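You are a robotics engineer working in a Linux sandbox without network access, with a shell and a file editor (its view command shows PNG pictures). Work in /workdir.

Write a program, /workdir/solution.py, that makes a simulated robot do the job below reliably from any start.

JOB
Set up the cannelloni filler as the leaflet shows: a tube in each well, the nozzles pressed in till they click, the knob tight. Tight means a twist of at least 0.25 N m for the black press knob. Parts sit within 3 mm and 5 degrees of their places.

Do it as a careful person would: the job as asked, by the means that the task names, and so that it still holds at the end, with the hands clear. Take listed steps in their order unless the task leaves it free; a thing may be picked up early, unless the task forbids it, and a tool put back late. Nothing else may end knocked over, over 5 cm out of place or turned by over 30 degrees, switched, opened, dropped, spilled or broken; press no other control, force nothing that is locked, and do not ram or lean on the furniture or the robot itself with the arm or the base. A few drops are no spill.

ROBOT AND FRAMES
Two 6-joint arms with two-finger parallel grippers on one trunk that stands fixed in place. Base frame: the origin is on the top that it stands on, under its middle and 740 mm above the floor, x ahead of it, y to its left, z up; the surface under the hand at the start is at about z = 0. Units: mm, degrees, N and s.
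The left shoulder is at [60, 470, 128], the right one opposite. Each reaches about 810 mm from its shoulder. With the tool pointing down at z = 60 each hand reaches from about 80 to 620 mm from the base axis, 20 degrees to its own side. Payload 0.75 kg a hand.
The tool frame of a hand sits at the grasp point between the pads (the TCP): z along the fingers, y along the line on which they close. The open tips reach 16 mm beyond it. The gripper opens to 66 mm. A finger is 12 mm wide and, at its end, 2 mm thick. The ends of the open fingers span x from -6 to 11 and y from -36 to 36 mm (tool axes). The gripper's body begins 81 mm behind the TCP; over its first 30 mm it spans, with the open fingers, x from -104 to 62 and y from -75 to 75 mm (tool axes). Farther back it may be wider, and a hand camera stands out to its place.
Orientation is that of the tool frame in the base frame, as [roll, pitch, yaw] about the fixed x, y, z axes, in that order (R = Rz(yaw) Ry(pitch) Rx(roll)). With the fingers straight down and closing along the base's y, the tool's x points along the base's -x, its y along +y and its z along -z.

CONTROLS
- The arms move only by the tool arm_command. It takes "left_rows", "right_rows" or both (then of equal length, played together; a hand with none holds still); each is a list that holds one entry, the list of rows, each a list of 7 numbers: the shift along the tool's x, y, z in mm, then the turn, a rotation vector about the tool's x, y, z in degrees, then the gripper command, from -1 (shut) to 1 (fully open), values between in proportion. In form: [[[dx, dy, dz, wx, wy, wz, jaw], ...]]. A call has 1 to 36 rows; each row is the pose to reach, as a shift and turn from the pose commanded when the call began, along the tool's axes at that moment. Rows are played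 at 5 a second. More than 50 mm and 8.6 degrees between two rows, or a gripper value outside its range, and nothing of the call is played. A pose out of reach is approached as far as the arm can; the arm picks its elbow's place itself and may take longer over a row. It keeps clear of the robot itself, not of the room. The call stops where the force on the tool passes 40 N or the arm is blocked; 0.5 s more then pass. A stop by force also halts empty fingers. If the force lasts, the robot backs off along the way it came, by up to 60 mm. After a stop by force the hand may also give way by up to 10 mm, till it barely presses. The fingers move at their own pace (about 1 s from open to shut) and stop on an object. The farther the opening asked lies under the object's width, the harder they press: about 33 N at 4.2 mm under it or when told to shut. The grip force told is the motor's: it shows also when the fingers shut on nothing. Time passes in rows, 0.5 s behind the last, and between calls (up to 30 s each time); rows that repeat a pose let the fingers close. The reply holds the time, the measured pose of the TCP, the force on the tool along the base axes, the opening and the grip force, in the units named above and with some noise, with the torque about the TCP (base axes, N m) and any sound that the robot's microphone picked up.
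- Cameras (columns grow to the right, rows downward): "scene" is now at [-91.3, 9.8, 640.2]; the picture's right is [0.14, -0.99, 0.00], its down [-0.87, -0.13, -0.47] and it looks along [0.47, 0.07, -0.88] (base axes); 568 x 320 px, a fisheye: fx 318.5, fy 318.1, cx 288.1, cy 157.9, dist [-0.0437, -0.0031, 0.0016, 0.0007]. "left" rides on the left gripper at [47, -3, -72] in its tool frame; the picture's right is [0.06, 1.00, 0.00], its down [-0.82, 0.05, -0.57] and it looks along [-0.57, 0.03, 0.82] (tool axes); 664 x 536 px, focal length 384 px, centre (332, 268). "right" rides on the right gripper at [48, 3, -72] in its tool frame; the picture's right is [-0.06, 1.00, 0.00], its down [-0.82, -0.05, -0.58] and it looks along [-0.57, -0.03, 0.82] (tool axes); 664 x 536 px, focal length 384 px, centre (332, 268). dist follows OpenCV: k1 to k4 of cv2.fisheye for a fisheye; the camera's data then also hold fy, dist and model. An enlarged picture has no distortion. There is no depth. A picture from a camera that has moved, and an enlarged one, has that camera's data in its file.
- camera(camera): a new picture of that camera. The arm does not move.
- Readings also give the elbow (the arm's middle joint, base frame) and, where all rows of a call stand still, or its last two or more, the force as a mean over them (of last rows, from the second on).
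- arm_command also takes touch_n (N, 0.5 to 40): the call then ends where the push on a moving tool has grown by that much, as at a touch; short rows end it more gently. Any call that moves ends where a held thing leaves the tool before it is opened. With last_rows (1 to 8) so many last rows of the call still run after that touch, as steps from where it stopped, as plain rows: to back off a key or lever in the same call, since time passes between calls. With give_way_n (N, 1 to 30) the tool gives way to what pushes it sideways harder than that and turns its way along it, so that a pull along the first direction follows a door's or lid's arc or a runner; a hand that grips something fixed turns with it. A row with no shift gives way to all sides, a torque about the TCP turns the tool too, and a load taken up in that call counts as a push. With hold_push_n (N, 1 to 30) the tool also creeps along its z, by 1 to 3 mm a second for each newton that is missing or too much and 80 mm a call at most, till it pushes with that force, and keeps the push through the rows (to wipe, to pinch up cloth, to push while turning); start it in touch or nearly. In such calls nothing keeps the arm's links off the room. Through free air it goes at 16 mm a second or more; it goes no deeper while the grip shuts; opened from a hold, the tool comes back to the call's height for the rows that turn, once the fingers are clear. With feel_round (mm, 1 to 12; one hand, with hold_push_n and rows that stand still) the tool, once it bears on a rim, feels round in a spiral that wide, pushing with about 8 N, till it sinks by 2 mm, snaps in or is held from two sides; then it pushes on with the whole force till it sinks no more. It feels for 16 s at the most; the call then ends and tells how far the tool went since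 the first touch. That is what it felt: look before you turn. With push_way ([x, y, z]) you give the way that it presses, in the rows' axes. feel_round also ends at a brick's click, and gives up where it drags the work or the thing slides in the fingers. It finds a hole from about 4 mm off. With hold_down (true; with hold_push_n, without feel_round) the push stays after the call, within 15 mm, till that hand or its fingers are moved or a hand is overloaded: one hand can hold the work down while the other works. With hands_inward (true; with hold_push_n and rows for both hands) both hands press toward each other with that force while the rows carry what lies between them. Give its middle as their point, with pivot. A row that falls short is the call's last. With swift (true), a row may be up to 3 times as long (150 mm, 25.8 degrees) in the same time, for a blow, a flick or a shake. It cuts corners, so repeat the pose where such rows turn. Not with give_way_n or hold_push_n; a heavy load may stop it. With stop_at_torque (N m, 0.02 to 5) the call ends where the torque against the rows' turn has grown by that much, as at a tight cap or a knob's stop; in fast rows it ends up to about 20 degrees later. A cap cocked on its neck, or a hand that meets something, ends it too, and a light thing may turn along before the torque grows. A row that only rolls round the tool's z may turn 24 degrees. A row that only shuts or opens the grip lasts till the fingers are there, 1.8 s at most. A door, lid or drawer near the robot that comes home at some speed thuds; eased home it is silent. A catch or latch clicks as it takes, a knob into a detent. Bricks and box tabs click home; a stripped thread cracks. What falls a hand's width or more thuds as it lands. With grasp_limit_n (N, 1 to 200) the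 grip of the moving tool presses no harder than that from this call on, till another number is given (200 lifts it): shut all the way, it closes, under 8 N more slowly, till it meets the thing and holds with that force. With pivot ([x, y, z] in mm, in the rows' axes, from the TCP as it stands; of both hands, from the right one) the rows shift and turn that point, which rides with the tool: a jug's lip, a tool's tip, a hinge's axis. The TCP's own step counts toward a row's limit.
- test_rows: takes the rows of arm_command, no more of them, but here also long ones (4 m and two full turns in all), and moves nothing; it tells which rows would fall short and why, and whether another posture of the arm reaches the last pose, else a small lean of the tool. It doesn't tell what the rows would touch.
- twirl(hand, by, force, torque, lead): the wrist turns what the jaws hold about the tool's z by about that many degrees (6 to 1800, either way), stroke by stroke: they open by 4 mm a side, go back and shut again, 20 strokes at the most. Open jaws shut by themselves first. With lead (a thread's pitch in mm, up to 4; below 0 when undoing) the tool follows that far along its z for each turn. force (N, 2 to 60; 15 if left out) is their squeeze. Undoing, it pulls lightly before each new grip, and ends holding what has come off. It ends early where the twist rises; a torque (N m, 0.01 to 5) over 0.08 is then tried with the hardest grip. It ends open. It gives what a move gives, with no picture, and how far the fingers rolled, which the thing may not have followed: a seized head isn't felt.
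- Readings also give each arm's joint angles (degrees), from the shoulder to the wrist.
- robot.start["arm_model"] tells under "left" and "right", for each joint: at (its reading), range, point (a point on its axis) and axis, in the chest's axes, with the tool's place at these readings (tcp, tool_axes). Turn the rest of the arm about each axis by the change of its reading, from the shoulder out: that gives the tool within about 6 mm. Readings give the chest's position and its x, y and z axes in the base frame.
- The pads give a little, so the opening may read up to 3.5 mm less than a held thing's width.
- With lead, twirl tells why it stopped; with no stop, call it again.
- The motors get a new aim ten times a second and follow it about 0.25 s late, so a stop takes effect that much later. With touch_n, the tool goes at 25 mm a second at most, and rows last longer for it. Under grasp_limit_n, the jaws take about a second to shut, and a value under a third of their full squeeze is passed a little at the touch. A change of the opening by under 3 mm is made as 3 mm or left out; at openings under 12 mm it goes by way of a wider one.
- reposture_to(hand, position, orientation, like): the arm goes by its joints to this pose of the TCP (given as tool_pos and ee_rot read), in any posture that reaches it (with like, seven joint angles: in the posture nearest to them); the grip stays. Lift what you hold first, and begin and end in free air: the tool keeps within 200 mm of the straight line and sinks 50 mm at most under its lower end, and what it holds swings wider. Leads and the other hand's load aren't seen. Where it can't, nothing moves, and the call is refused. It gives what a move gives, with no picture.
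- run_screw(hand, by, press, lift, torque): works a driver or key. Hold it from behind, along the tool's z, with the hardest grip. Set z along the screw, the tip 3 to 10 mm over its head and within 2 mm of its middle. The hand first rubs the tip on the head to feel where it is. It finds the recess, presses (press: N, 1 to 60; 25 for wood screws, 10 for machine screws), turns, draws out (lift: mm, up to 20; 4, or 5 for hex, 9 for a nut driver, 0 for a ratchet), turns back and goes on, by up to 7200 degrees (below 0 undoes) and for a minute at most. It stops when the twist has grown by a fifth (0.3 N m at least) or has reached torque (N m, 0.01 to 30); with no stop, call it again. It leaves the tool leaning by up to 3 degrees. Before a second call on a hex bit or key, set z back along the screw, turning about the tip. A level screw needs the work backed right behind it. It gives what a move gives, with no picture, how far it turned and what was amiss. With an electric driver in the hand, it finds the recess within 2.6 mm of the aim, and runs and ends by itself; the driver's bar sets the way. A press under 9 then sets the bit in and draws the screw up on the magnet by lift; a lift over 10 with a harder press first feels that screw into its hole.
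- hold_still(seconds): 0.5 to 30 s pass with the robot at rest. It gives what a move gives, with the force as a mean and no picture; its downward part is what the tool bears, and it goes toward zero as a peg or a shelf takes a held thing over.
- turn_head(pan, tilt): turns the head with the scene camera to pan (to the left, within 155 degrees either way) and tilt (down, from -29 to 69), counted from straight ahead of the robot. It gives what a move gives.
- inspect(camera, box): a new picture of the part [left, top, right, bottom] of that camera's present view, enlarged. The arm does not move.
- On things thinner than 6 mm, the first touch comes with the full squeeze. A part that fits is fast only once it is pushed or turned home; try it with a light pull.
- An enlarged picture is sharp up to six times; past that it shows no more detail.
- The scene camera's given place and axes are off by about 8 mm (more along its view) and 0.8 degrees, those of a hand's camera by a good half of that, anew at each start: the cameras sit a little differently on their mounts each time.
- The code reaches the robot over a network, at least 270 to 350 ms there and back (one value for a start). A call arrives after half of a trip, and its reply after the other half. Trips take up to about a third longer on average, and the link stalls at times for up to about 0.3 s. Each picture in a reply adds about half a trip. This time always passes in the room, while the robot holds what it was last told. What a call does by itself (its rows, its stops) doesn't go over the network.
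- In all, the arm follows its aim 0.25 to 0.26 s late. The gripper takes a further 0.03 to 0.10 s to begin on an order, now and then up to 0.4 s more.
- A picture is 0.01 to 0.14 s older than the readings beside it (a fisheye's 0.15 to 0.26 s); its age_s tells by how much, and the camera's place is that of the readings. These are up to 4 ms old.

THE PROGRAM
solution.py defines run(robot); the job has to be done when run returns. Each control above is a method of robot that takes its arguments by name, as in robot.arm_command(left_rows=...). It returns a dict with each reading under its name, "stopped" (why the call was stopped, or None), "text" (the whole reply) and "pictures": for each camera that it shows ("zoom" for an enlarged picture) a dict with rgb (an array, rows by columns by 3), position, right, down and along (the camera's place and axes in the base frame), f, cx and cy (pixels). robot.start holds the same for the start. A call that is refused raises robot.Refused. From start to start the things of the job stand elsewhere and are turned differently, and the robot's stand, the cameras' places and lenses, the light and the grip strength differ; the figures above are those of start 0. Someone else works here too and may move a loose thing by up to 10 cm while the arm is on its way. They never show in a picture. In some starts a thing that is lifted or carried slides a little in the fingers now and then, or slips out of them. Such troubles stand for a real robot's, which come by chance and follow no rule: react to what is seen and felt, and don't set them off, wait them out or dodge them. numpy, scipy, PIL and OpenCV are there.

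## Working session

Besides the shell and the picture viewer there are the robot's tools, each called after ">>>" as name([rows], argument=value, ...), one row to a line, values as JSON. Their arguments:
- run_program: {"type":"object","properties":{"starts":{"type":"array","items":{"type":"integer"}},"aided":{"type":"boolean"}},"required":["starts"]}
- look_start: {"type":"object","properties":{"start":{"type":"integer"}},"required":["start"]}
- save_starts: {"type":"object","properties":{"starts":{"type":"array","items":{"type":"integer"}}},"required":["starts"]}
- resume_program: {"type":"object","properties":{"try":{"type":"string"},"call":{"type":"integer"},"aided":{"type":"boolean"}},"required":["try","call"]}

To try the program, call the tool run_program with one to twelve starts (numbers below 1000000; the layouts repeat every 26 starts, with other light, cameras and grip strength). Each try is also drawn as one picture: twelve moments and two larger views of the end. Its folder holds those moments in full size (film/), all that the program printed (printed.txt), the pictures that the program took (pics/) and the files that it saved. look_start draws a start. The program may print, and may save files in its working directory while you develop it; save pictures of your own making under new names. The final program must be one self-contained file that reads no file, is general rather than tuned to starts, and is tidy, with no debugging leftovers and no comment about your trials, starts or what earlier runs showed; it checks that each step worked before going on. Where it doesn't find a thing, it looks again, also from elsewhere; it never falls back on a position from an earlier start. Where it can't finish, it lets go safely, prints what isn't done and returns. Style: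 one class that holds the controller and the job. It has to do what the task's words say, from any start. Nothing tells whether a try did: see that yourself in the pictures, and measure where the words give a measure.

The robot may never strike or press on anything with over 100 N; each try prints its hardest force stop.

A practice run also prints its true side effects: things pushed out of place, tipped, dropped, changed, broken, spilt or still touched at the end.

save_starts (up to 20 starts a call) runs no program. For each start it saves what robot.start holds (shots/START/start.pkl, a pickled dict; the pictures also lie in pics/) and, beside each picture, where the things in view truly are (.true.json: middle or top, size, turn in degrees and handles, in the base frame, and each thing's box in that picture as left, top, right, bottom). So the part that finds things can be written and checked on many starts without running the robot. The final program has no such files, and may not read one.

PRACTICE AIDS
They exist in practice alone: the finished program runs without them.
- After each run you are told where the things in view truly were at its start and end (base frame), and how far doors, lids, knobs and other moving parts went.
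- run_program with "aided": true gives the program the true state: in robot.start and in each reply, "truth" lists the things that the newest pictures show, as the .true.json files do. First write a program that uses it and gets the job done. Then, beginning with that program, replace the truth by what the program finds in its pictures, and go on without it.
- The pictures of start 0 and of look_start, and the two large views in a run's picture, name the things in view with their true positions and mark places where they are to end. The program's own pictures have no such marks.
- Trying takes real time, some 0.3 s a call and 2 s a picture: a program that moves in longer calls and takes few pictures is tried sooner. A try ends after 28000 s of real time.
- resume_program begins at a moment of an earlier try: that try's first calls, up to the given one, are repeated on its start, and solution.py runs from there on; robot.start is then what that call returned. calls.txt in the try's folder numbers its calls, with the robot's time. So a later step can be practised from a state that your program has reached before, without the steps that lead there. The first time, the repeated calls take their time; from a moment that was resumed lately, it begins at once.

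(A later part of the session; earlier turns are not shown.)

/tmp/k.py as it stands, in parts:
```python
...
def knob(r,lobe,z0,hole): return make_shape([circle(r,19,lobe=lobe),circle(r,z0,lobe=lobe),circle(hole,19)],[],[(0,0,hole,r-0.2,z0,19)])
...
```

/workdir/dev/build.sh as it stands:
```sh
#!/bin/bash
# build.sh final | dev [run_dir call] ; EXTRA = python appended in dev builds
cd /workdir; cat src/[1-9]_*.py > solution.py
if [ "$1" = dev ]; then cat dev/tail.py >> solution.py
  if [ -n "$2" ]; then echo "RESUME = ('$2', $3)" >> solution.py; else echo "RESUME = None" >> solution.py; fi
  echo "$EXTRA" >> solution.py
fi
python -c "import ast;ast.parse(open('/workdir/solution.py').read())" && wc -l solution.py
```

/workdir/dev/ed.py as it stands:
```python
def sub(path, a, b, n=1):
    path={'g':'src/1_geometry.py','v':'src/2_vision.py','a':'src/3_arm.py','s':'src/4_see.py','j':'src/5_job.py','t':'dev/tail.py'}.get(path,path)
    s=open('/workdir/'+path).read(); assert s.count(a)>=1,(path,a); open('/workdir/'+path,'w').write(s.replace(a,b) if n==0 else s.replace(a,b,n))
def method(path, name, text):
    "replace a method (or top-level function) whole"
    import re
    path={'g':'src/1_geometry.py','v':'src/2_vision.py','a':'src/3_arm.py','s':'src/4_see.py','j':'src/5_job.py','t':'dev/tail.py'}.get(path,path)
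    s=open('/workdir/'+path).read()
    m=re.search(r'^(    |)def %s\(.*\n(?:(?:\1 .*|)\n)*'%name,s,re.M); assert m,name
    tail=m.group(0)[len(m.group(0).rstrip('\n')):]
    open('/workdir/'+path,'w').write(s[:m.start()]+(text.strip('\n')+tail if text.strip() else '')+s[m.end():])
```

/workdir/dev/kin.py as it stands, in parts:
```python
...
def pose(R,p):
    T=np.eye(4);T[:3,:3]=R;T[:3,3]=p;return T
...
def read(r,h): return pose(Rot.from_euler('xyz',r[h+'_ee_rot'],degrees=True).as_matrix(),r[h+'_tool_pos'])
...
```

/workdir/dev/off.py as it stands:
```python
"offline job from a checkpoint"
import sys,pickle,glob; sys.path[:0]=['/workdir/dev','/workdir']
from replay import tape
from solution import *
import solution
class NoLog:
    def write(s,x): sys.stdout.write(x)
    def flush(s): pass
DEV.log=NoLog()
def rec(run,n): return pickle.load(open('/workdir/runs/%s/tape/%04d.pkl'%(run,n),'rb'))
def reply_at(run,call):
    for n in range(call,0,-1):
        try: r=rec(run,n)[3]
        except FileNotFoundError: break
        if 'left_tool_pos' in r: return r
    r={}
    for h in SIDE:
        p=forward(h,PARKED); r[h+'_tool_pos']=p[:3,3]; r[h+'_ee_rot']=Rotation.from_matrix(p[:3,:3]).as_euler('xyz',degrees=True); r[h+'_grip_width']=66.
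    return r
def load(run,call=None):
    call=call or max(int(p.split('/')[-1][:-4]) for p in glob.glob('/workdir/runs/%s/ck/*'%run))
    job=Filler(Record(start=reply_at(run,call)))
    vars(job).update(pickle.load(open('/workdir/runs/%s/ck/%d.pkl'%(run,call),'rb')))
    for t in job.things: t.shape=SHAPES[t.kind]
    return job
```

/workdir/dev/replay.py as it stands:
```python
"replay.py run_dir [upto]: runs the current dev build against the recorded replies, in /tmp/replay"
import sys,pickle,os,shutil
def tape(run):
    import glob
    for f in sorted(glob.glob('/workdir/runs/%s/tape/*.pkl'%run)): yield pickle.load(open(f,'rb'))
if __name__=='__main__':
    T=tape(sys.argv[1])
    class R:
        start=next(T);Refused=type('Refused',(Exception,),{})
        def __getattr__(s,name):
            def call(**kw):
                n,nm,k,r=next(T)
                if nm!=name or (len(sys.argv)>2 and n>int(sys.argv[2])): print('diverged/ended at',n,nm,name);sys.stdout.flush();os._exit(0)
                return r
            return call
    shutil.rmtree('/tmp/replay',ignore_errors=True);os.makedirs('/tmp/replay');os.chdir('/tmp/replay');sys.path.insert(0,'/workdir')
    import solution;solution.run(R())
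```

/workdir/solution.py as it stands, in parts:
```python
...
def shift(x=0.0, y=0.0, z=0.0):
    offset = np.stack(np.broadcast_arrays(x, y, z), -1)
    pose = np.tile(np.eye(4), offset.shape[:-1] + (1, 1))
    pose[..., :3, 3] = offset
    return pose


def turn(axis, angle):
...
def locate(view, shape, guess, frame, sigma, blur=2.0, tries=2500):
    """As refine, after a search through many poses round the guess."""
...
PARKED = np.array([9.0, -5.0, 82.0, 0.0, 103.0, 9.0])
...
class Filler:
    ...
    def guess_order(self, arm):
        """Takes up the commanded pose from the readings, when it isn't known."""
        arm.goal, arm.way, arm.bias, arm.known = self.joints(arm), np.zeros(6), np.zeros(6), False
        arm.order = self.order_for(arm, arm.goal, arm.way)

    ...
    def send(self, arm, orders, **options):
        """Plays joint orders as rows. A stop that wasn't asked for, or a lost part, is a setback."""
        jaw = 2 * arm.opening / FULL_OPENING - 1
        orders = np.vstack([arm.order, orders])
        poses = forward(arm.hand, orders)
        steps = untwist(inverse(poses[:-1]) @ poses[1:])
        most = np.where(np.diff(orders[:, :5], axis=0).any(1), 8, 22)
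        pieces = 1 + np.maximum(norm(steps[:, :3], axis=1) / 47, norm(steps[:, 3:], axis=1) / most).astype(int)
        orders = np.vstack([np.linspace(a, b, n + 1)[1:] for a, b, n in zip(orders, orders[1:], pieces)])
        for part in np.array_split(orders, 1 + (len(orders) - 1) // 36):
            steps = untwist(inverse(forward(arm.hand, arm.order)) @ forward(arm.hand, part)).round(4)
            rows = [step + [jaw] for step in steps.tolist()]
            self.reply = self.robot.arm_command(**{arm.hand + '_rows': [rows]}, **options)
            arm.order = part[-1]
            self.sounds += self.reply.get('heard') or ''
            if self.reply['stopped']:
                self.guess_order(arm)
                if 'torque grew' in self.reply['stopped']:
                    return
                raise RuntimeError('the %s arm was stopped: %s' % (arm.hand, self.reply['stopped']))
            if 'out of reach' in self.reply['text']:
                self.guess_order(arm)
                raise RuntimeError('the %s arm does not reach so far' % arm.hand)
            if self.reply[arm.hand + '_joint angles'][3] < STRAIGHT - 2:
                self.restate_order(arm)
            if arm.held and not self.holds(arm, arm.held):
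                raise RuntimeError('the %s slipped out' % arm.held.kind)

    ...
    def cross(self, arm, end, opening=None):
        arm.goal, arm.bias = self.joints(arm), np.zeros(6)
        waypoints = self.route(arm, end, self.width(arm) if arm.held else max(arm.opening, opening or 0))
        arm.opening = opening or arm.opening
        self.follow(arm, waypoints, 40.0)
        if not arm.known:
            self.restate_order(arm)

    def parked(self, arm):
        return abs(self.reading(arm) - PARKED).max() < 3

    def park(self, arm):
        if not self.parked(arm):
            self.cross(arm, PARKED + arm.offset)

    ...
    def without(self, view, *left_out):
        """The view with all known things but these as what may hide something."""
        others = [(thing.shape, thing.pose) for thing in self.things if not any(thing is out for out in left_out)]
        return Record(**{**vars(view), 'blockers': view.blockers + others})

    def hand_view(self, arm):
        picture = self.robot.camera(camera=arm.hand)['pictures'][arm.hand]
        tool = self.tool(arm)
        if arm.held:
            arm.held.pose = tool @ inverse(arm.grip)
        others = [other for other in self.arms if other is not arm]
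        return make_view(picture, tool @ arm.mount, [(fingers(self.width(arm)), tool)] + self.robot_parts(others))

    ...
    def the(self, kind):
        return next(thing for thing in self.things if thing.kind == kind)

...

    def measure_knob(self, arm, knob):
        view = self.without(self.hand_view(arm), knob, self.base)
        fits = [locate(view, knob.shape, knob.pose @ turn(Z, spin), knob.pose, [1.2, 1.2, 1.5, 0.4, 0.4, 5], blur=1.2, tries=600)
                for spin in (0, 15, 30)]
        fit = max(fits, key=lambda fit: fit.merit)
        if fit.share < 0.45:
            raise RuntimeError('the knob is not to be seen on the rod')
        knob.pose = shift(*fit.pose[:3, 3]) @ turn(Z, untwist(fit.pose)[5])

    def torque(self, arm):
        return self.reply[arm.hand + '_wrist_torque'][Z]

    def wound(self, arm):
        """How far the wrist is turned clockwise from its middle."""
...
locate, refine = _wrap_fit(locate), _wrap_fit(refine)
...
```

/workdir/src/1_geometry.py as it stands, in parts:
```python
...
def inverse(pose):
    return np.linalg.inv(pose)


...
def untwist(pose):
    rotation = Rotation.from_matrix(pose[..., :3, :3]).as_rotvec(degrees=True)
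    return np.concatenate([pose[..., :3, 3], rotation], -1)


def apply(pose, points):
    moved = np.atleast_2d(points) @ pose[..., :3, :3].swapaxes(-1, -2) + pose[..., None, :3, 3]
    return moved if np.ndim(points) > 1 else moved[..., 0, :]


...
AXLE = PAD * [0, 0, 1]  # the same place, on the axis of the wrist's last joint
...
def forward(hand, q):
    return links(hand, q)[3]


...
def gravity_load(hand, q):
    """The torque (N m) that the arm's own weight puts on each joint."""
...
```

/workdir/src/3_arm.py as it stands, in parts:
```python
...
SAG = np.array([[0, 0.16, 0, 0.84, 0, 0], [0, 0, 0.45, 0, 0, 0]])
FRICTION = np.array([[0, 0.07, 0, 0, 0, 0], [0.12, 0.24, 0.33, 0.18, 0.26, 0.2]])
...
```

```bash
cd /workdir && for r in runs/031_* runs/026_*; do for h in l r; do echo "$(basename $r) $h $(grep "park/cross $h" $r/log.txt | sed -E 's/^ *([0-9]+) .* err \[([^]]*)\].*/\1 \2/' | awk '{n++; x+=$2; y+=$3; z+=$4; if (n%6==0) {printf "%d:(%.0f %.0f %.0f) ", $1,x/6,y/6,z/6; x=y=z=0}}')"; done; done | cut -c1-200; grep -E "TEXT|restate" runs/031_start82/log.txt | grep -v snap | cut -c1-200 | head
```

```text
031_start78 l 552:(-2 -1 -1) 
031_start78 r 
031_start79 l 319:(0 0 -1) 
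031_start79 r 508:(1 1 -3) 
031_start80 l 
031_start80 r 
031_start81 l 
031_start81 r 
031_start82 l 357:(2 -2 -0) 395:(4 -2 -2) 470:(3 -2 -2) 530:(2 -2 -2) 587:(3 -2 -2) 644:(3 -2 -2) 
031_start82 r 368:(0 1 0) 432:(0 -0 -0) 498:(1 0 -1) 565:(1 0 -0) 614:(1 0 -1) 673:(1 1 -0) 
031_start83 l 369:(-0 -1 0) 
031_start83 r 519:(2 0 -1) 
031_start84 l 
031_start84 r 
031_start85 l 340:(0 0 -0) 
031_start85 r 357:(-1 -1 -1) 
031_start86 l 377:(0 0 -1) 
031_start86 r 
031_start87 l 
031_start87 r 
031_start88 l 
031_start88 r 
031_start90 l 
031_start90 r 
026_start52 l 514:(-1 -0 -1) 
026_start52 r 419:(0 -0 0) 
026_start53 l 
026_start53 r 
026_start54 l 529:(-1 0 0) 
026_start54 r 
026_start55 l 427:(0 0 1) 
026_start55 r 343:(-0 -0 -1) 
026_start56 l 
026_start56 r 
026_start57 l 
026_start57 r 
026_start58 l 
026_start58 r 
026_start59 l 390:(1 -2 -1) 
026_start59 r 368:(0 0 -1) 
026_start60 l 246:(-0 0 -0) 
026_start60 r 453:(-0 -0 -0) 
026_start62 l 
026_start62 r 
026_start63 l 385:(1 0 -0) 
026_start63 r 534:(1 1 -0) 
026_start64 l 421:(0 -0 0) 
026_start64 r 577:(3 1 -0) 
  2 restate left [9.1, -5.0, 0.0, 82.2, -0.1, 103.0, 8.9]
  4 restate right [9.3, -4.7, 0.0, 81.8, -0.4, 103.3, 8.8]
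304   TEXT arm_command stopped in row 30 (right hand): the held thing left the tool; the commanded pose is now the measured one stopped in row 30 (right hand): the held thing left the tool; the comman
307 restate right [9.1, -4.9, 0.0, 81.8, 0.0, 102.9, 9.5]
```

```bash
cd /workdir && cat > dev/drift.py <<'E'
import sys,glob,pickle; sys.path[:0]=['/workdir/dev']
from off import *
def servo(run):
    f=open('/workdir/runs/%s/servo.pkl'%run,'rb')
    while True:
        try: yield pickle.load(f)
        except EOFError: return
if __name__=='__main__':
  run,hand,a,b=sys.argv[1],sys.argv[2],int(sys.argv[3]),int(sys.argv[4])
  for d in servo(run):
    if d['hand']==hand and a<=d['call']<=b and (len(sys.argv)>5 or d['who'][-1]=='cross'):
        q=d['read']; load_=gravity_load(hand,q)
        exp=q-SAG[0]*load_-SAG[1]+d['way']*(FRICTION[0]*abs(load_)+FRICTION[1])
        e=forward(hand,exp)[:3,3]-forward(hand,d['order'])[:3,3]
        sys.stdout.write('%d %s %s drift %s %s\n'%(d['call'],d['who'][-1],d['order'],e,rec(run,d['call'])[3][hand+'_joint angles'][2:4]))
E
python dev/drift.py 031_start82 left 0 330
```

```text
8 cross [47.6 13.3 73.7 17.5 80.2 47.4] drift [-0.6 -1.  -1.4] [0.0, 74.4]
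10 cross [  50.     8.2   80.1    6.9   71.6 -133.5] drift [1.3 0.3 0.5] [0.0, 80.0]
12 cross [  63.2   -3.3  119.2  -19.1   23.4 -129.5] drift [ 0.7 -0.1 -0.4] [0.0, 119.1]
14 cross [  76.4   43.9   39.7  -30.8  100.1 -123. ] drift [0.9 0.2 0.6] [0.0, 40.2]
16 cross [ 85.9   6.4  94.1 -43.9  68.8 -67.3] drift [ 0.5 -0.4  0.1] [0.0, 94.1]
19 cross [ 49.3  -0.4 117.1  28.4  28.4 161.8] drift [-0.  -1.   0.2] [0.0, 117.1]
21 cross [  8.9  -6.1  81.2  -0.2 103.3   8.8] drift [-0.9 -1.   0.6] [0.0, 81.9]
37 cross [ 31.9   1.6 113.8 -34.   72.  -66.3] drift [ 1.8 -0.4  0. ] [0.0, 113.6]
44 cross [46.1 20.3 86.2 29.1 66.8 96.5] drift [-0.5  0.4  2.1] [0.0, 86.2]
54 cross [ 38.7  -1.2 117.5  22.9  80.5  51.6] drift [ 0.7 -0.1  0.8] [0.0, 117.5]
62 cross [44.9 44.2 44.4 26.5 97.2 77.9] drift [-1.1  0.3  2. ] [0.0, 45.7]
76 cross [  8.9  -6.1  81.9  -0.2 102.7   8.8] drift [ 0.9 -0.6  1.6] [0.0, 81.5]
98 cross [28.  22.3 84.1 28.9 66.  98. ] drift [0.2 0.5 0.8] [0.0, 84.1]
108 cross [ 74.6  48.2  36.7 -33.6  92.  -90.7] drift [ 0.6 -0.8 -0. ] [0.0, 38.1]
120 cross [ 12.5  -7.3 124.5   7.8  89.9  20.7] drift [ 2.8 -0.6  1.2] [0.0, 123.9]
128 cross [  72.9   18.8   88.6  -23.9   47.3 -135.4] drift [ 1.4 -0.7  1. ] [0.0, 88.5]
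139 cross [ -0.3 -12.7 129.9  -3.3  91.8   0.9] drift [ 1.3 -0.7 -0.2] [0.0, 129.9]
147 cross [  73.1   12.1   98.6  -30.3   47.9 -121.2] drift [-0.4 -1.5 -0.3] [0.0, 98.4]
159 cross [ 56.9  -1.  124.2 -32.4  91.2 -33.8] drift [ 1.  -1.3  0.8] [0.0, 124.1]
166 cross [ 45.1  23.2  51.4  40.6  88.3 111.4] drift [ 0.3 -0.9 -1. ] [0.0, 51.7]
180 cross [14.5 21.5 94.5 29.5 67.9 71.8] drift [2.1 0.2 3.9] [0.0, 94.2]
190 cross [ 51.3  20.8  61.1  23.2  79.7 121.5] drift [-0.1 -0.7  1. ] [0.0, 60.6]
202 cross [  48.3   -8.8  149.7   76.7   30.7 -114.9] drift [ 1.9 -0.5  0. ] [0.0, 149.5]
210 cross [ 45.2  15.9  84.3  30.8  69.2 102.5] drift [-0.1 -0.1  0.5] [0.0, 84.5]
221 cross [ 80.3  32.3  87.   29.3  19.  -39.8] drift [-1.7 -1.3 -0.2] [0.0, 86.8]
230 cross [ 44.1  22.9  71.1  29.6  71.5 107.1] drift [0.7 0.7 1.2] [0.0, 71.2]
246 cross [  8.9  -6.1  81.9  -0.2 103.3   8.8] drift [ 0.9 -1.   0.7] [0.0, 81.7]
312 cross [  43.2   57.1   26.1    7.1   92.8 -168.9] drift [ 3.9 -3.1 -0.9] [0.0, 20.6]
319 cross [ 80.1  32.1  77.5   1.4  69.6 -10.2] drift [ 3.7 -4.6 -0.6] [0.0, 76.2]
325 cross [  8.9  -6.1  81.9  -0.2 103.3   9.2] drift [ 2.8 -2.3 -0.6] [0.0, 81.4]
```

```bash
cd /workdir && cat > dev/drift2.py <<'E'
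import sys,glob,pickle,re; sys.path[:0]=['/workdir/dev']
from drift import *
W=lambda s: sys.stdout.write(s+'\n')
for p in sorted(glob.glob('/workdir/runs/031_*')+glob.glob('/workdir/runs/026_*')):
    run=p.split('/')[-1]; S=list(servo(run)); log=open(p+'/log.txt').read()
    for m in re.finditer(r'^ *(\d+) SETBACK.*the (\w+) arm was stopped',log,re.M):
        n=int(m[1]); hand='left' if m[2]=='right' else 'right'; E=[[],[]]
        for d in S:
            if d['hand']==hand and d['who'][-1] in('cross',) :
                q=d['read']; l=gravity_load(hand,q); exp=q-SAG[0]*l-SAG[1]+d['way']*(FRICTION[0]*abs(l)+FRICTION[1])
                E[d['call']>n].append(untwist(inverse(forward(hand,d['order']))@forward(hand,exp)))
        W('%s %d other %s before %s after %s'%(run,n,hand,np.mean(E[0][-6:],0),np.mean(E[1][:6],0)))
    k=[d for d in S if d['who'][-2:]==['snug','set_jaws']]
    if k:
        h=k[0]['hand']; ax=lambda d: apply(forward(h,d['read']),AXLE)
        free=np.mean([ax(d) for d in S if d['who'][-1]=='roll' and d['call']<k[0]['call']-1 and rec(run,d['call'])[3][h+'_grip_width']<45][-6:],0)
        last=[d for d in S if d['who'][-1]=='roll'][-1]
        W('   %s snug start %s end %s w %.1f steps %d'%(run,ax(k[0])-free,ax(last)-free,rec(run,last['call'])[3][h+'_grip_width'],last['call']-k[0]['call']))
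E
python dev/drift2.py
```

```text
   026_start52 snug start [-3.1  1.  -0.8] end [-3.   1.4 -0.8] w 39.8 steps 4
   026_start53 snug start [ 0.5 -0.6  1.4] end [ 0.2 -0.6  1.4] w 40.9 steps 5
   026_start54 snug start [ 5.3  2.5 -7.3] end [ 5.9  0.4 -7.9] w 37.8 steps 7
   026_start55 snug start [ 0.1 -0.5 -1.1] end [-0.  -0.6 -1.1] w 39.5 steps 6
   026_start56 snug start [ 1.4 -0.6 -1.5] end [ 1.3 -0.8 -1.5] w 40.3 steps 4
   026_start57 snug start [-0.1 -1.5 -1. ] end [-0.5 -1.5 -1. ] w 38.0 steps 6
   026_start58 snug start [-0.3  0.  -0.8] end [-0.2 -0.  -0.8] w 40.0 steps 6
026_start59 190 other left before [ 0.7 -0.  -0.9  0.   0.2  0.2] after [-1.1 -0.4  1.9 -0.2  0.2 -0.1]
   026_start59 snug start [-0.3  0.6 -1.2] end [-0.1  0.6 -1.1] w 39.9 steps 5
   026_start60 snug start [ 1.6 -0.  -3.8] end [ 0.9 -1.  -4.2] w 37.6 steps 12
026_start62 178 other right before [ 0.1  0.6 -0.1 -0.1  0.  -0. ] after [-0.4  0.3  3.7  0.   0.2  0.2]
   026_start62 snug start [0.5 1.1 1. ] end [0.7 1.1 0.9] w 40.9 steps 5
   026_start63 snug start [ 0.4 -1.7 -1.6] end [ 0.2 -1.2 -1.6] w 37.8 steps 7
   026_start64 snug start [-0.5  0.2 -5. ] end [-0.1  0.5 -5. ] w 38.1 steps 12
   031_start78 snug start [-1.4  0.1  2.2] end [-1.4  0.4  2.1] w 37.7 steps 4
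031_start79 184 other right before [-0.2  0.5 -1.  -0.   0.   0. ] after [0.7 0.3 3.9 0.1 0.3 0.2]
031_start79 349 other left before [-0.4 -0.2 -0.8  0.1  0.1 -0. ] after nan
   031_start79 snug start [ 1.3 -2.1 -3.5] end [ 0.5 -2.3 -3.5] w 38.0 steps 7
   031_start80 snug start [-1.1  0.2 -1.8] end [-1.   0.3 -1.9] w 40.2 steps 4
   031_start81 snug start [-0.2 -0.2 -0.7] end [-0.1 -0.2 -0.7] w 37.9 steps 6
031_start82 304 other left before [-0.1 -0.2 -0.3  0.  -0.   0. ] after [-0.3  0.1  1.  -0.1  0.1  0. ]
   031_start83 snug start [-0.  -1.5 -4.2] end [-0.2 -1.4 -4.2] w 37.8 steps 5
031_start84 241 other right before [-0.5  0.5 -0.1 -0.   0.1  0. ] after [-1.2  0.3  6.   0.3  0.2  0.5]
   031_start84 snug start [ 0.1  0.9 -3. ] end [ 0.9  0.9 -3. ] w 37.8 steps 14
   031_start85 snug start [-0.8  0.7  0.3] end [-0.6  0.9  0.3] w 40.7 steps 6
   031_start86 snug start [-0.6 -0.2 -3.4] end [-0.5 -0.  -3.4] w 37.8 steps 5
   031_start87 snug start [-1.7  1.7  0.6] end [-0.5  1.9  0.3] w 38.0 steps 10
   031_start88 snug start [-0.9  0.6 -1.2] end [-0.8  0.7 -1.2] w 40.5 steps 5
   031_start90 snug start [-2.8  3.7 -1.3] end [-1.8  4.3 -1.2] w 37.8 steps 6
numpy/_core/fromnumeric.py:3860: RuntimeWarning: Mean of empty slice.
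  return _methods._mean(a, axis=axis, dtype=dtype,
numpy/_core/_methods.py:144: RuntimeWarning: invalid value encountered in scalar divide
  ret = ret.dtype.type(ret / rcount)
```

```bash
cd /workdir && python - <<'E'
import sys; sys.path.insert(0,'dev')
from ed import *
sub('a',"""            if self.reply['stopped']:
                self.guess_order(arm)
""","""            if self.reply['stopped']:
                for each in self.arms:  # a stop resets the commanded poses of both
                    self.guess_order(each)
""")
sub('a',"""        if not self.parked(arm):
            self.cross(arm, PARKED + arm.offset)""","""        if not (self.parked(arm) and arm.known):
            self.cross(arm, PARKED + arm.offset)""")
method('j','measure_knob','''
    def measure_knob(self, arm, knob):
        view = self.without(self.hand_view(arm), knob, self.base)
        for spread, tries in ((1.2, 600), (6, 4000)):
            fits = [locate(view, knob.shape, knob.pose @ turn(Z, spin), knob.pose, [spread, spread, 1.5, 0.4, 0.4, 5], 1.2, tries)
                    for spin in (0, 15, 30)]
            fit = max(fits, key=lambda fit: fit.merit)
            if fit.share > 0.6:
                break
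        if fit.share < 0.45:
            raise RuntimeError('the knob is not to be seen on the rod')
        knob.pose = shift(*fit.pose[:3, 3]) @ turn(Z, untwist(fit.pose)[5])
''')
E
bash dev/build.sh dev; cat > dev/t83.py <<'E'
import sys,glob; sys.path[:0]=['/workdir/dev']
from off import *
import solution
solution.overlay=lambda v,s,f,g,t: sys.stdout.write('%.2f %s\n'%(f.share,f.change))
run='033_start82'
for n in (681,690):
    job=load(run,688); job.reply=reply_at(run,n-1); job.robot=Record(camera=lambda camera: rec(run,n)[3])
    k=job.the('knob'); job.measure_knob(job.arms[0],k); sys.stdout.write('%s\n'%k.pose[:3,3])
E
python dev/t83.py
```

```text
1962 solution.py
0.13 [ 0.1 -0.6  0.5  0.   0.  -0.1]
0.19 [-1.8 -1.   1.6  0.1 -0.1  0.9]
0.17 [ -1.6  -1.7  -0.1   0.2  -0.3 -13. ]
0.89 [-0.2 -9.2 -0.5  0.   0.2 18.4]
0.88 [-0.2 -9.2 -0.5  0.   0.2  3.4]
0.83 [ -0.1  -9.1  -0.5   0.3   0.3 -11.3]
[333.1  10.3 178.9]
0.09 [-0.7 -0.3  0.2  0.  -0.   2.9]
0.09 [-0.9 -0.9  0.6  0.  -0.  -5.2]
0.12 [-2.1 -0.9 -1.1  0.  -0.   0.5]
0.85 [ 1.1 -8.4 -0.5  0.2  0.  18.6]
0.85 [ 1.1 -8.4 -0.5  0.2  0.   3.6]
0.85 [  1.1  -8.4  -0.5   0.2   0.  -11.3]
[332.   11.3 178.9]
```

```bash
cd /workdir && cat dev/build.sh && wc -l src/*.py && ls runs 2>/dev/null | tail -5; ls
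```

```text
#!/bin/bash
# build.sh final | dev [run_dir call] ; EXTRA = python appended in dev builds
cd /workdir; cat src/[1-9]_*.py > solution.py
if [ "$1" = dev ]; then cat dev/tail.py >> solution.py
  if [ -n "$2" ]; then echo "RESUME = ('$2', $3)" >> solution.py; else echo "RESUME = None" >> solution.py; fi
  echo "$EXTRA" >> solution.py
fi
python -c "import ast;ast.parse(open('/workdir/solution.py').read())" && wc -l solution.py
  311 src/1_geometry.py
  279 src/2_vision.py
  320 src/3_arm.py
  305 src/4_see.py
  613 src/5_job.py
 1828 total
031_start87
031_start88
031_start90
032_start82
033_start82
dev
pics
runs
shots
solution.py
src
start0
v
```

```bash
cd /workdir && cat src/3_arm.py
```

```text
# ---- The job.

STEPS = ('tube', 'sleeve', 'disc', 'nozzle', 'barrel', 'piston', 'knob')
FIXTURES = ('base', 'leaflet', 'block')
LARGE_FIRST = ('disc', 'piston', 'barrel', 'tube', 'sleeve', 'nozzle', 'knob')

# height, aside: where the pads hold the part. width: its width there. slack: how much wider the
# fingers open for it. tilts: leans of the hand from the part's axis, the best first. force: of the grip.
# on: the part that its place is measured from. seat: the height of its foot in that place (the knob's:
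# where its thread begins). entry: the height at which it meets what guides it there.
PARTS = {
    'tube': Record(height=76, aside=0, width=28, slack=16, tilts=(30, 22, 38, 45, 12, 55, -50), force=7,
                   on='base', seat=14, entry=WELL_TOP),
    'sleeve': Record(height=87, aside=0, width=28, slack=16, tilts=(45, 50, 40, 56), force=15,
                     on='base', seat=14, entry=ROD_TOP),
    'disc': Record(height=21, aside=0, width=32, slack=18, tilts=(30, 24, 35, 18, 42, -25, -35), force=200,
                   on='base', seat=110, entry=ROD_TOP),
    'nozzle': Record(height=39, aside=0, width=24, slack=14, tilts=(33, 39, 45, 52, -52), force=200,
                     on='disc', seat=90, entry=118),
    'barrel': Record(height=42, aside=69, width=4.2, slack=22, tilts=(10, 0, 20, -10, 30), force=200,
                     on='disc', seat=118, entry=125),
    'piston': Record(height=31, aside=0, width=30, slack=18, tilts=(25, 18, 32, 10, 40, -20, -30), force=200,
                     on='base', seat=140, entry=ROD_TOP),
    'knob': Record(height=12, aside=0, width=40, slack=16, tilts=(18, 10, 26, 0, -15), force=200,
                   on='piston', seat=187, entry=ROD_TOP),
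}
RELAY_TILTS = (77, 62, -77, -62, 90, -90, 45, 30, 15, 0, -15, 110, 130)
ALL_TILTS = tuple(range(-153, 160, 9))
AZIMUTHS = np.arange(0, 360, 10.0)

# The joints give by SAG (degrees per N m, and at no load) and stick within FRICTION of their aim.
SAG = np.array([[0, 0.16, 0, 0.84, 0, 0], [0, 0, 0.45, 0, 0, 0]])
FRICTION = np.array([[0, 0.07, 0, 0, 0, 0], [0.12, 0.24, 0.33, 0.18, 0.26, 0.2]])
COMPLIANCE = np.array([0.25, 0.27, 0.27, 0.7, 0.3, 4.0])  # degrees per N m of a push
PARKED = np.array([9.0, -5.0, 82.0, 0.0, 103.0, 9.0])
STANDOFF = 45.0
STROKE = 300.0  # of the wrist, in turning the knob
KNOB_DOWN = 180.0  # the height of the knob's foot on the piston
KNOB_SQUEEZE = 12  # N while the knob runs freely, so that the fingers slip where it stops
KNOB_TWIST = 0.48  # N m as read, which leaves 0.25 N m well exceeded after the wrist's friction


def cheapest(plans):
    return min(filter(None, plans), key=lambda plan: plan.cost, default=None)


class Filler:
    """The controller of both arms, and the job that they do."""

    def __init__(self, robot):
        self.robot, self.reply = robot, robot.start
        self.arms = [Record(hand=hand, offset=np.zeros(6), stand=np.zeros(3), mount=CAMERA_MOUNT[hand], bias=np.zeros(6),
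                            way=np.zeros(6), order=None, goal=None, known=False, opening=FULL_OPENING, held=None, grip=None)
                     for hand in SIDE]
        self.things = []
        self.base = self.first_base = None
        self.table = np.array([-60.0, 700.0, -700.0, 700.0])
        self.head_tilt, self.head_error = 62, np.eye(4)
        self.evidence = []
        self.lost = {}  # by kind, where a part was last known to be
        self.hunches = []  # where a missing part may have shown
        self.mirages = []  # where a part seemed to be and wasn't
        self.snags = []  # poses in which an arm had a setback
        self.vain_searches = 0
        self.sounds = ''
        self.ready = self.tight = False
        for arm in self.arms:
            self.guess_order(arm)

    # ---- Where an arm is.

    def reading(self, arm):
        """The joint angles that the motors tell."""
        pose = shift(*self.reply[arm.hand + '_tool_pos'])
        pose[:3, :3] = Rotation.from_euler('xyz', self.reply[arm.hand + '_ee_rot'], degrees=True).as_matrix()
        return backward(arm.hand, pose)

    def joints(self, arm):
        return self.reading(arm) + arm.offset

    def tool(self, arm, q=None):
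        return shift(*arm.stand) @ forward(arm.hand, self.joints(arm) if q is None else q)

    def solve(self, arm, tool, least=0.0):
        return backward(arm.hand, shift(*-arm.stand) @ tool, least)

    def width(self, arm):
        return self.reply[arm.hand + '_grip_width']

    # ---- Moving an arm.

    def order_for(self, arm, q, way):
        """The joint angles to ask for, so that soft, sticky joints that come that way end at q."""
        load = gravity_load(arm.hand, q)
        return q - arm.offset - SAG[0] * load - SAG[1] + way * (FRICTION[0] * abs(load) + FRICTION[1])

    def guess_order(self, arm):
        """Takes up the commanded pose from the readings, when it isn't known."""
        arm.goal, arm.way, arm.bias, arm.known = self.joints(arm), np.zeros(6), np.zeros(6), False
        arm.order = self.order_for(arm, arm.goal, arm.way)

    def restate_order(self, arm):
        """Makes the commanded pose known again, with the elbow bent the usual way."""
        pose = forward(arm.hand, arm.order)
        angles = Rotation.from_matrix(pose[:3, :3]).as_euler('xyz', degrees=True)
        self.reply = self.robot.reposture_to(hand=arm.hand, position=pose[:3, 3].tolist(), orientation=angles.tolist(),
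                                             like=np.insert(arm.order, 2, 0).tolist())
        arm.known = True

    def trim(self, arm):
        """Counts the next moves from where the arm has come to rest, not from where it was sent."""
        arm.goal = self.joints(arm)
        arm.bias = arm.order - self.order_for(arm, arm.goal, arm.way)

    def relax(self, arm):
        """Sets the order in the middle of the joints' friction, so that jolts leave the arm where it is."""
        arm.goal, arm.way, arm.bias = self.joints(arm), np.zeros(6), np.zeros(6)
        self.send(arm, np.linspace(arm.order, self.order_for(arm, arm.goal, arm.way), 3)[1:])

    def send(self, arm, orders, **options):
        """Plays joint orders as rows. A stop that wasn't asked for, or a lost part, is a setback."""
        jaw = 2 * arm.opening / FULL_OPENING - 1
        orders = np.vstack([arm.order, orders])
        poses = forward(arm.hand, orders)
        steps = untwist(inverse(poses[:-1]) @ poses[1:])
        most = np.where(np.diff(orders[:, :5], axis=0).any(1), 8, 22)
        pieces = 1 + np.maximum(norm(steps[:, :3], axis=1) / 47, norm(steps[:, 3:], axis=1) / most).astype(int)
        orders = np.vstack([np.linspace(a, b, n + 1)[1:] for a, b, n in zip(orders, orders[1:], pieces)])
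        for part in np.array_split(orders, 1 + (len(orders) - 1) // 36):
            steps = untwist(inverse(forward(arm.hand, arm.order)) @ forward(arm.hand, part)).round(4)
            rows = [step + [jaw] for step in steps.tolist()]
            self.reply = self.robot.arm_command(**{arm.hand + '_rows': [rows]}, **options)
            arm.order = part[-1]
            self.sounds += self.reply.get('heard') or ''
            if self.reply['stopped']:
                for each in self.arms:  # a stop resets the commanded poses of both
                    self.guess_order(each)
                if 'torque grew' in self.reply['stopped']:
                    return
                raise RuntimeError('the %s arm was stopped: %s' % (arm.hand, self.reply['stopped']))
            if 'out of reach' in self.reply['text']:
                self.guess_order(arm)
                raise RuntimeError('the %s arm does not reach so far' % arm.hand)
            if self.reply[arm.hand + '_joint angles'][3] < STRAIGHT - 2:
                self.restate_order(arm)
            if arm.held and not self.holds(arm, arm.held):
                raise RuntimeError('the %s slipped out' % arm.held.kind)

    def holds(self, arm, thing):
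        width = PARTS[thing.kind].width
        return min(0.5 * width, width - 3.6) < self.width(arm) < width + 4

    def follow(self, arm, waypoints, pace, **options):
        """Goes through joint waypoints at about pace mm a row, starting and ending gently."""
        dense = through(np.vstack([arm.goal, waypoints]), 24 if len(np.atleast_2d(waypoints)) < 6 else 3)
        poses = forward(arm.hand, dense)
        steps = untwist(inverse(poses[:-1]) @ poses[1:])
        effort = np.max([norm(steps[:, :3], axis=1), 6 * norm(steps[:, 3:], axis=1), 4 * abs(np.diff(dense, axis=0)).max(1)], 0)
        effort *= np.interp(dense[1:, 2], [24, 36], [max(pace / 14, 1), 1])
        effort = np.r_[0, np.cumsum(effort + 1e-9)]
        count = int(np.ceil(effort[-1] / pace)) + 2
        speeds = np.minimum(np.minimum(np.arange(1, count + 1) / 1.5, np.arange(count, 0, -1) / 2.5), 1)
        marks = np.cumsum(speeds) / speeds.sum() * effort[-1]
        path = np.stack([np.interp(marks, effort, joint) for joint in dense.T], -1)
        path = np.vstack([path] + [path[-1]] * (5 if path[-1, 2] < 45 else 0))  # nearly stretched, the arm settles slowly
        ways = []
        for q in path:
            arm.way = np.where(abs(q - arm.goal) > 1e-3, np.sign(q - arm.goal), arm.way)
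            arm.goal = q
            ways.append(arm.way)
        self.send(arm, self.order_for(arm, path, np.array(ways)) + arm.bias, **options)

    def glide(self, arm, tool, pace=12.0, **options):
        """Moves the tool in a straight line."""
        start = self.tool(arm, arm.goal)
        path = self.solve(arm, start @ twist(np.linspace(0, 1, 9)[1:, None] * untwist(inverse(start) @ tool)), 17)
        self.follow(arm, np.clip(path - arm.offset, *(JOINT_RANGE + [-3, 3]).T) + arm.offset, pace, **options)

    def slopes(self, arm, point, q):
        """A point of the tool frame, and how many mm a degree of each joint moves it."""
        places = apply(self.tool(arm, q + 0.01 * np.eye(7, 6, -1)), point)
        return places[0], (places[1:] - places[0]) / 0.01

    def nudge(self, arm, point, target, pace=4.0, **options):
        """Brings a point of the tool frame to the target with the wrist left still: it moves in jumps."""
        q = arm.goal.copy()
        for _ in range(3):
            place, slopes = self.slopes(arm, point, q)
            q[:3] += np.linalg.solve(slopes[:3].T, target - place).clip(-6, 6)
            q[2] = max(q[2], 16 + arm.offset[2])
        self.follow(arm, np.where(abs(q - arm.goal) > [0.02, 0.06, 0.03, 1, 1, 1], q, arm.goal), pace, **options)

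    def wiggle(self, arm, point, size=3.5):
        """Takes a point of the tool frame to and fro on the level. It doesn't circle, which would turn the parts below."""
        phases = np.radians(np.arange(0, 361, 10))[:, None]
        path = np.tile(arm.goal, (len(phases), 1))
        path[:, :3] += size * np.sin([2, 3] * phases) @ inverse(self.slopes(arm, point, arm.goal)[1][:3])[:2]
        path[:, 2] = path[:, 2].clip(16 + arm.offset[2])
        self.follow(arm, path, 2.5)

    def push(self, arm, point, force, rest):
        """Adds to the joint order of rest what makes a blocked point of the tool frame push with that force."""
        torque = np.degrees(self.slopes(arm, point, arm.goal)[1]) @ force / 1000
        self.send(arm, np.linspace(arm.order, rest + COMPLIANCE * torque, 5)[1:])

    def settle(self, arm, point, target, across, along):
        """Nudges a point of the tool frame until it is within about so many mm of the target, sideways and in height."""
        for step in range(12):
            self.trim(arm)
            error = target - apply(self.tool(arm), point)
            if norm(error[:2]) < across * 1.1 ** step and abs(error[Z]) < along + 0.15 * step:
                break
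            self.nudge(arm, point, target - [0, 0, error[Z] * (abs(error[Z]) < along / 2)])

    def set_jaws(self, arm, opening, **options):
        arm.opening = opening
        self.send(arm, np.tile(arm.order, (3, 1)), **options)

    # ---- Keeping clear of things.

    def robot_parts(self, arms):
        """The (shape, pose) pairs of the robot's stand and of the given arms, which are parked."""
        parts = [(HEAD_POLE, np.eye(4))] + [(ARM_BASE, shift(*shoulder(hand)[:2])) for hand in SIDE]
        for arm in arms:
            parts += zip(ARM_LINKS, links(arm.hand, PARKED + arm.offset))
        return parts

    def clearance(self, arm, q, opening, loaded=False):
        """For each set of joint angles: the least gap of the arm (and its load) to all else, and the hand's lowest point."""
        _, fore, _, tool = (shift(*arm.stand) @ link for link in links(arm.hand, q))
        balls = hand_balls(opening)
        count = len(balls)
        if loaded:
            skin = apply(inverse(arm.grip), arm.held.shape.skin)
            balls = np.vstack([balls, np.c_[skin, np.zeros(len(skin))]])
        points = np.concatenate([apply(tool, balls[:, :3]), apply(fore, [(0, 0, z) for z in range(60, 300, 40)])], 1)
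        radii = np.r_[balls[:, 3], np.full(6, 36.0)]
        heights = points[..., Z] - radii
        walls = np.minimum(self.table[1] - points[..., X], np.minimum(points[..., Y] - self.table[2], self.table[3] + 60 - points[..., Y]))
        gap = np.minimum(heights, walls - radii).min(1).clip(None, 30)
        obstacles = [(thing.shape, thing.pose) for thing in self.things if thing is not arm.held]
        obstacles.append((SHOULDER_ZONE, shift(*shoulder(arm.hand)[:2])))
        low, high = points.min(1) - 60, points.max(1) + 60
        for shape, pose in obstacles + self.robot_parts([other for other in self.arms if other is not arm]):
            skin = apply(pose, shape.skin)
            near = np.flatnonzero((gap > -5) & (low < skin.max(0)).all(1) & (high > skin.min(0)).all(1))
            outside = np.maximum(skin.min(0) - points[near], points[near] - skin.max(0)).max(2) - radii
            which, ball = np.nonzero(outside < gap[near, None])
            if len(which):
                np.minimum.at(gap, near[which], distance(shape, apply(inverse(pose), points[near[which], ball])) - radii[ball])
        return gap, heights[:, :count].min(1)

    def raised(self, arm, q, height):
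        if not height:
            return q
        q = self.solve(arm, shift(z=height) @ self.tool(arm, q), 38)
        return np.clip(q - arm.offset, *JOINT_RANGE.T) + arm.offset

    def detours(self, arm, start, end):
        """Lists of joint waypoints between two postures: the plain ones first, then ever more roundabout ones."""
        dice = np.random.default_rng(0)

        def stray(q, spread):
            return self.raised(arm, q + spread * dice.normal(size=6) * [12, 8, 12, 15, 15, 25], spread * dice.uniform(40, 200))
        lifts = sorted(((a, b) for a in (0, 35, 80, 140, 220) for b in (0, 35, 80, 140, 220)), key=sum)
        plain = [[self.raised(arm, start, a), self.raised(arm, end, b)] for a, b in lifts]
        yield from plain
        for a, b in plain * 3:
            yield [a, stray((a + b) / 2, 1), b]
            yield [a, stray((a + b) / 2, 1), stray(end, 0.4)]
            yield [stray(start, 0.4), stray((a + b) / 2, 1), b]

    def route(self, arm, end, opening):
        """Joint waypoints to the end that keep well clear of all things and above the loose ones."""
        start = arm.goal
        loose = [apply(thing.pose, thing.shape.skin)[:, Z].max() for thing in self.things
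                 if thing.kind in PARTS and not thing.placed and thing is not arm.held]
        floor = max(loose + [45]) + 20
        end_gaps, end_heights = self.clearance(arm, np.array([start, end]), opening, bool(arm.held))
        best = (-np.inf, None)
        for vias in self.detours(arm, start, end):
            waypoints = np.array([start, *vias, end])
            path = through(waypoints, 16)
            gaps, heights = self.clearance(arm, path, opening, bool(arm.held))
            along = np.r_[0, np.cumsum(4 * norm(np.diff(path, axis=0), axis=1))]
            from_ends = np.array([along, along[-1] - along])
            wanted = np.minimum((end_gaps[:, None] - 2 + 0.12 * from_ends).min(0), 22)
            above = np.minimum((end_heights[:, None] - 4 + 0.4 * from_ends).min(0), floor)
            spare = min((gaps - wanted).min(), 0.3 * (heights - above).min())
            if gaps.min() > min(end_gaps.min() - 2.5, 5) and spare > best[0]:
                best = (spare, waypoints[1:])
            if best[0] >= 0:
                break
        if best[1] is None:
            raise RuntimeError('no free way for the %s arm' % arm.hand)
        return best[1]

    def travel(self, arm, end, opening=None):
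        """Takes an arm to the joint angles by a free way, after parking the other one."""
        for other in self.arms:
            if other is not arm:
                self.park(other)
        self.cross(arm, end, opening)

    def cross(self, arm, end, opening=None):
        arm.goal, arm.bias = self.joints(arm), np.zeros(6)
        waypoints = self.route(arm, end, self.width(arm) if arm.held else max(arm.opening, opening or 0))
        arm.opening = opening or arm.opening
        self.follow(arm, waypoints, 40.0)
        if not arm.known:
            self.restate_order(arm)

    def parked(self, arm):
        return abs(self.reading(arm) - PARKED).max() < 3

    def park(self, arm):
        if not (self.parked(arm) and arm.known):
            self.cross(arm, PARKED + arm.offset)
```

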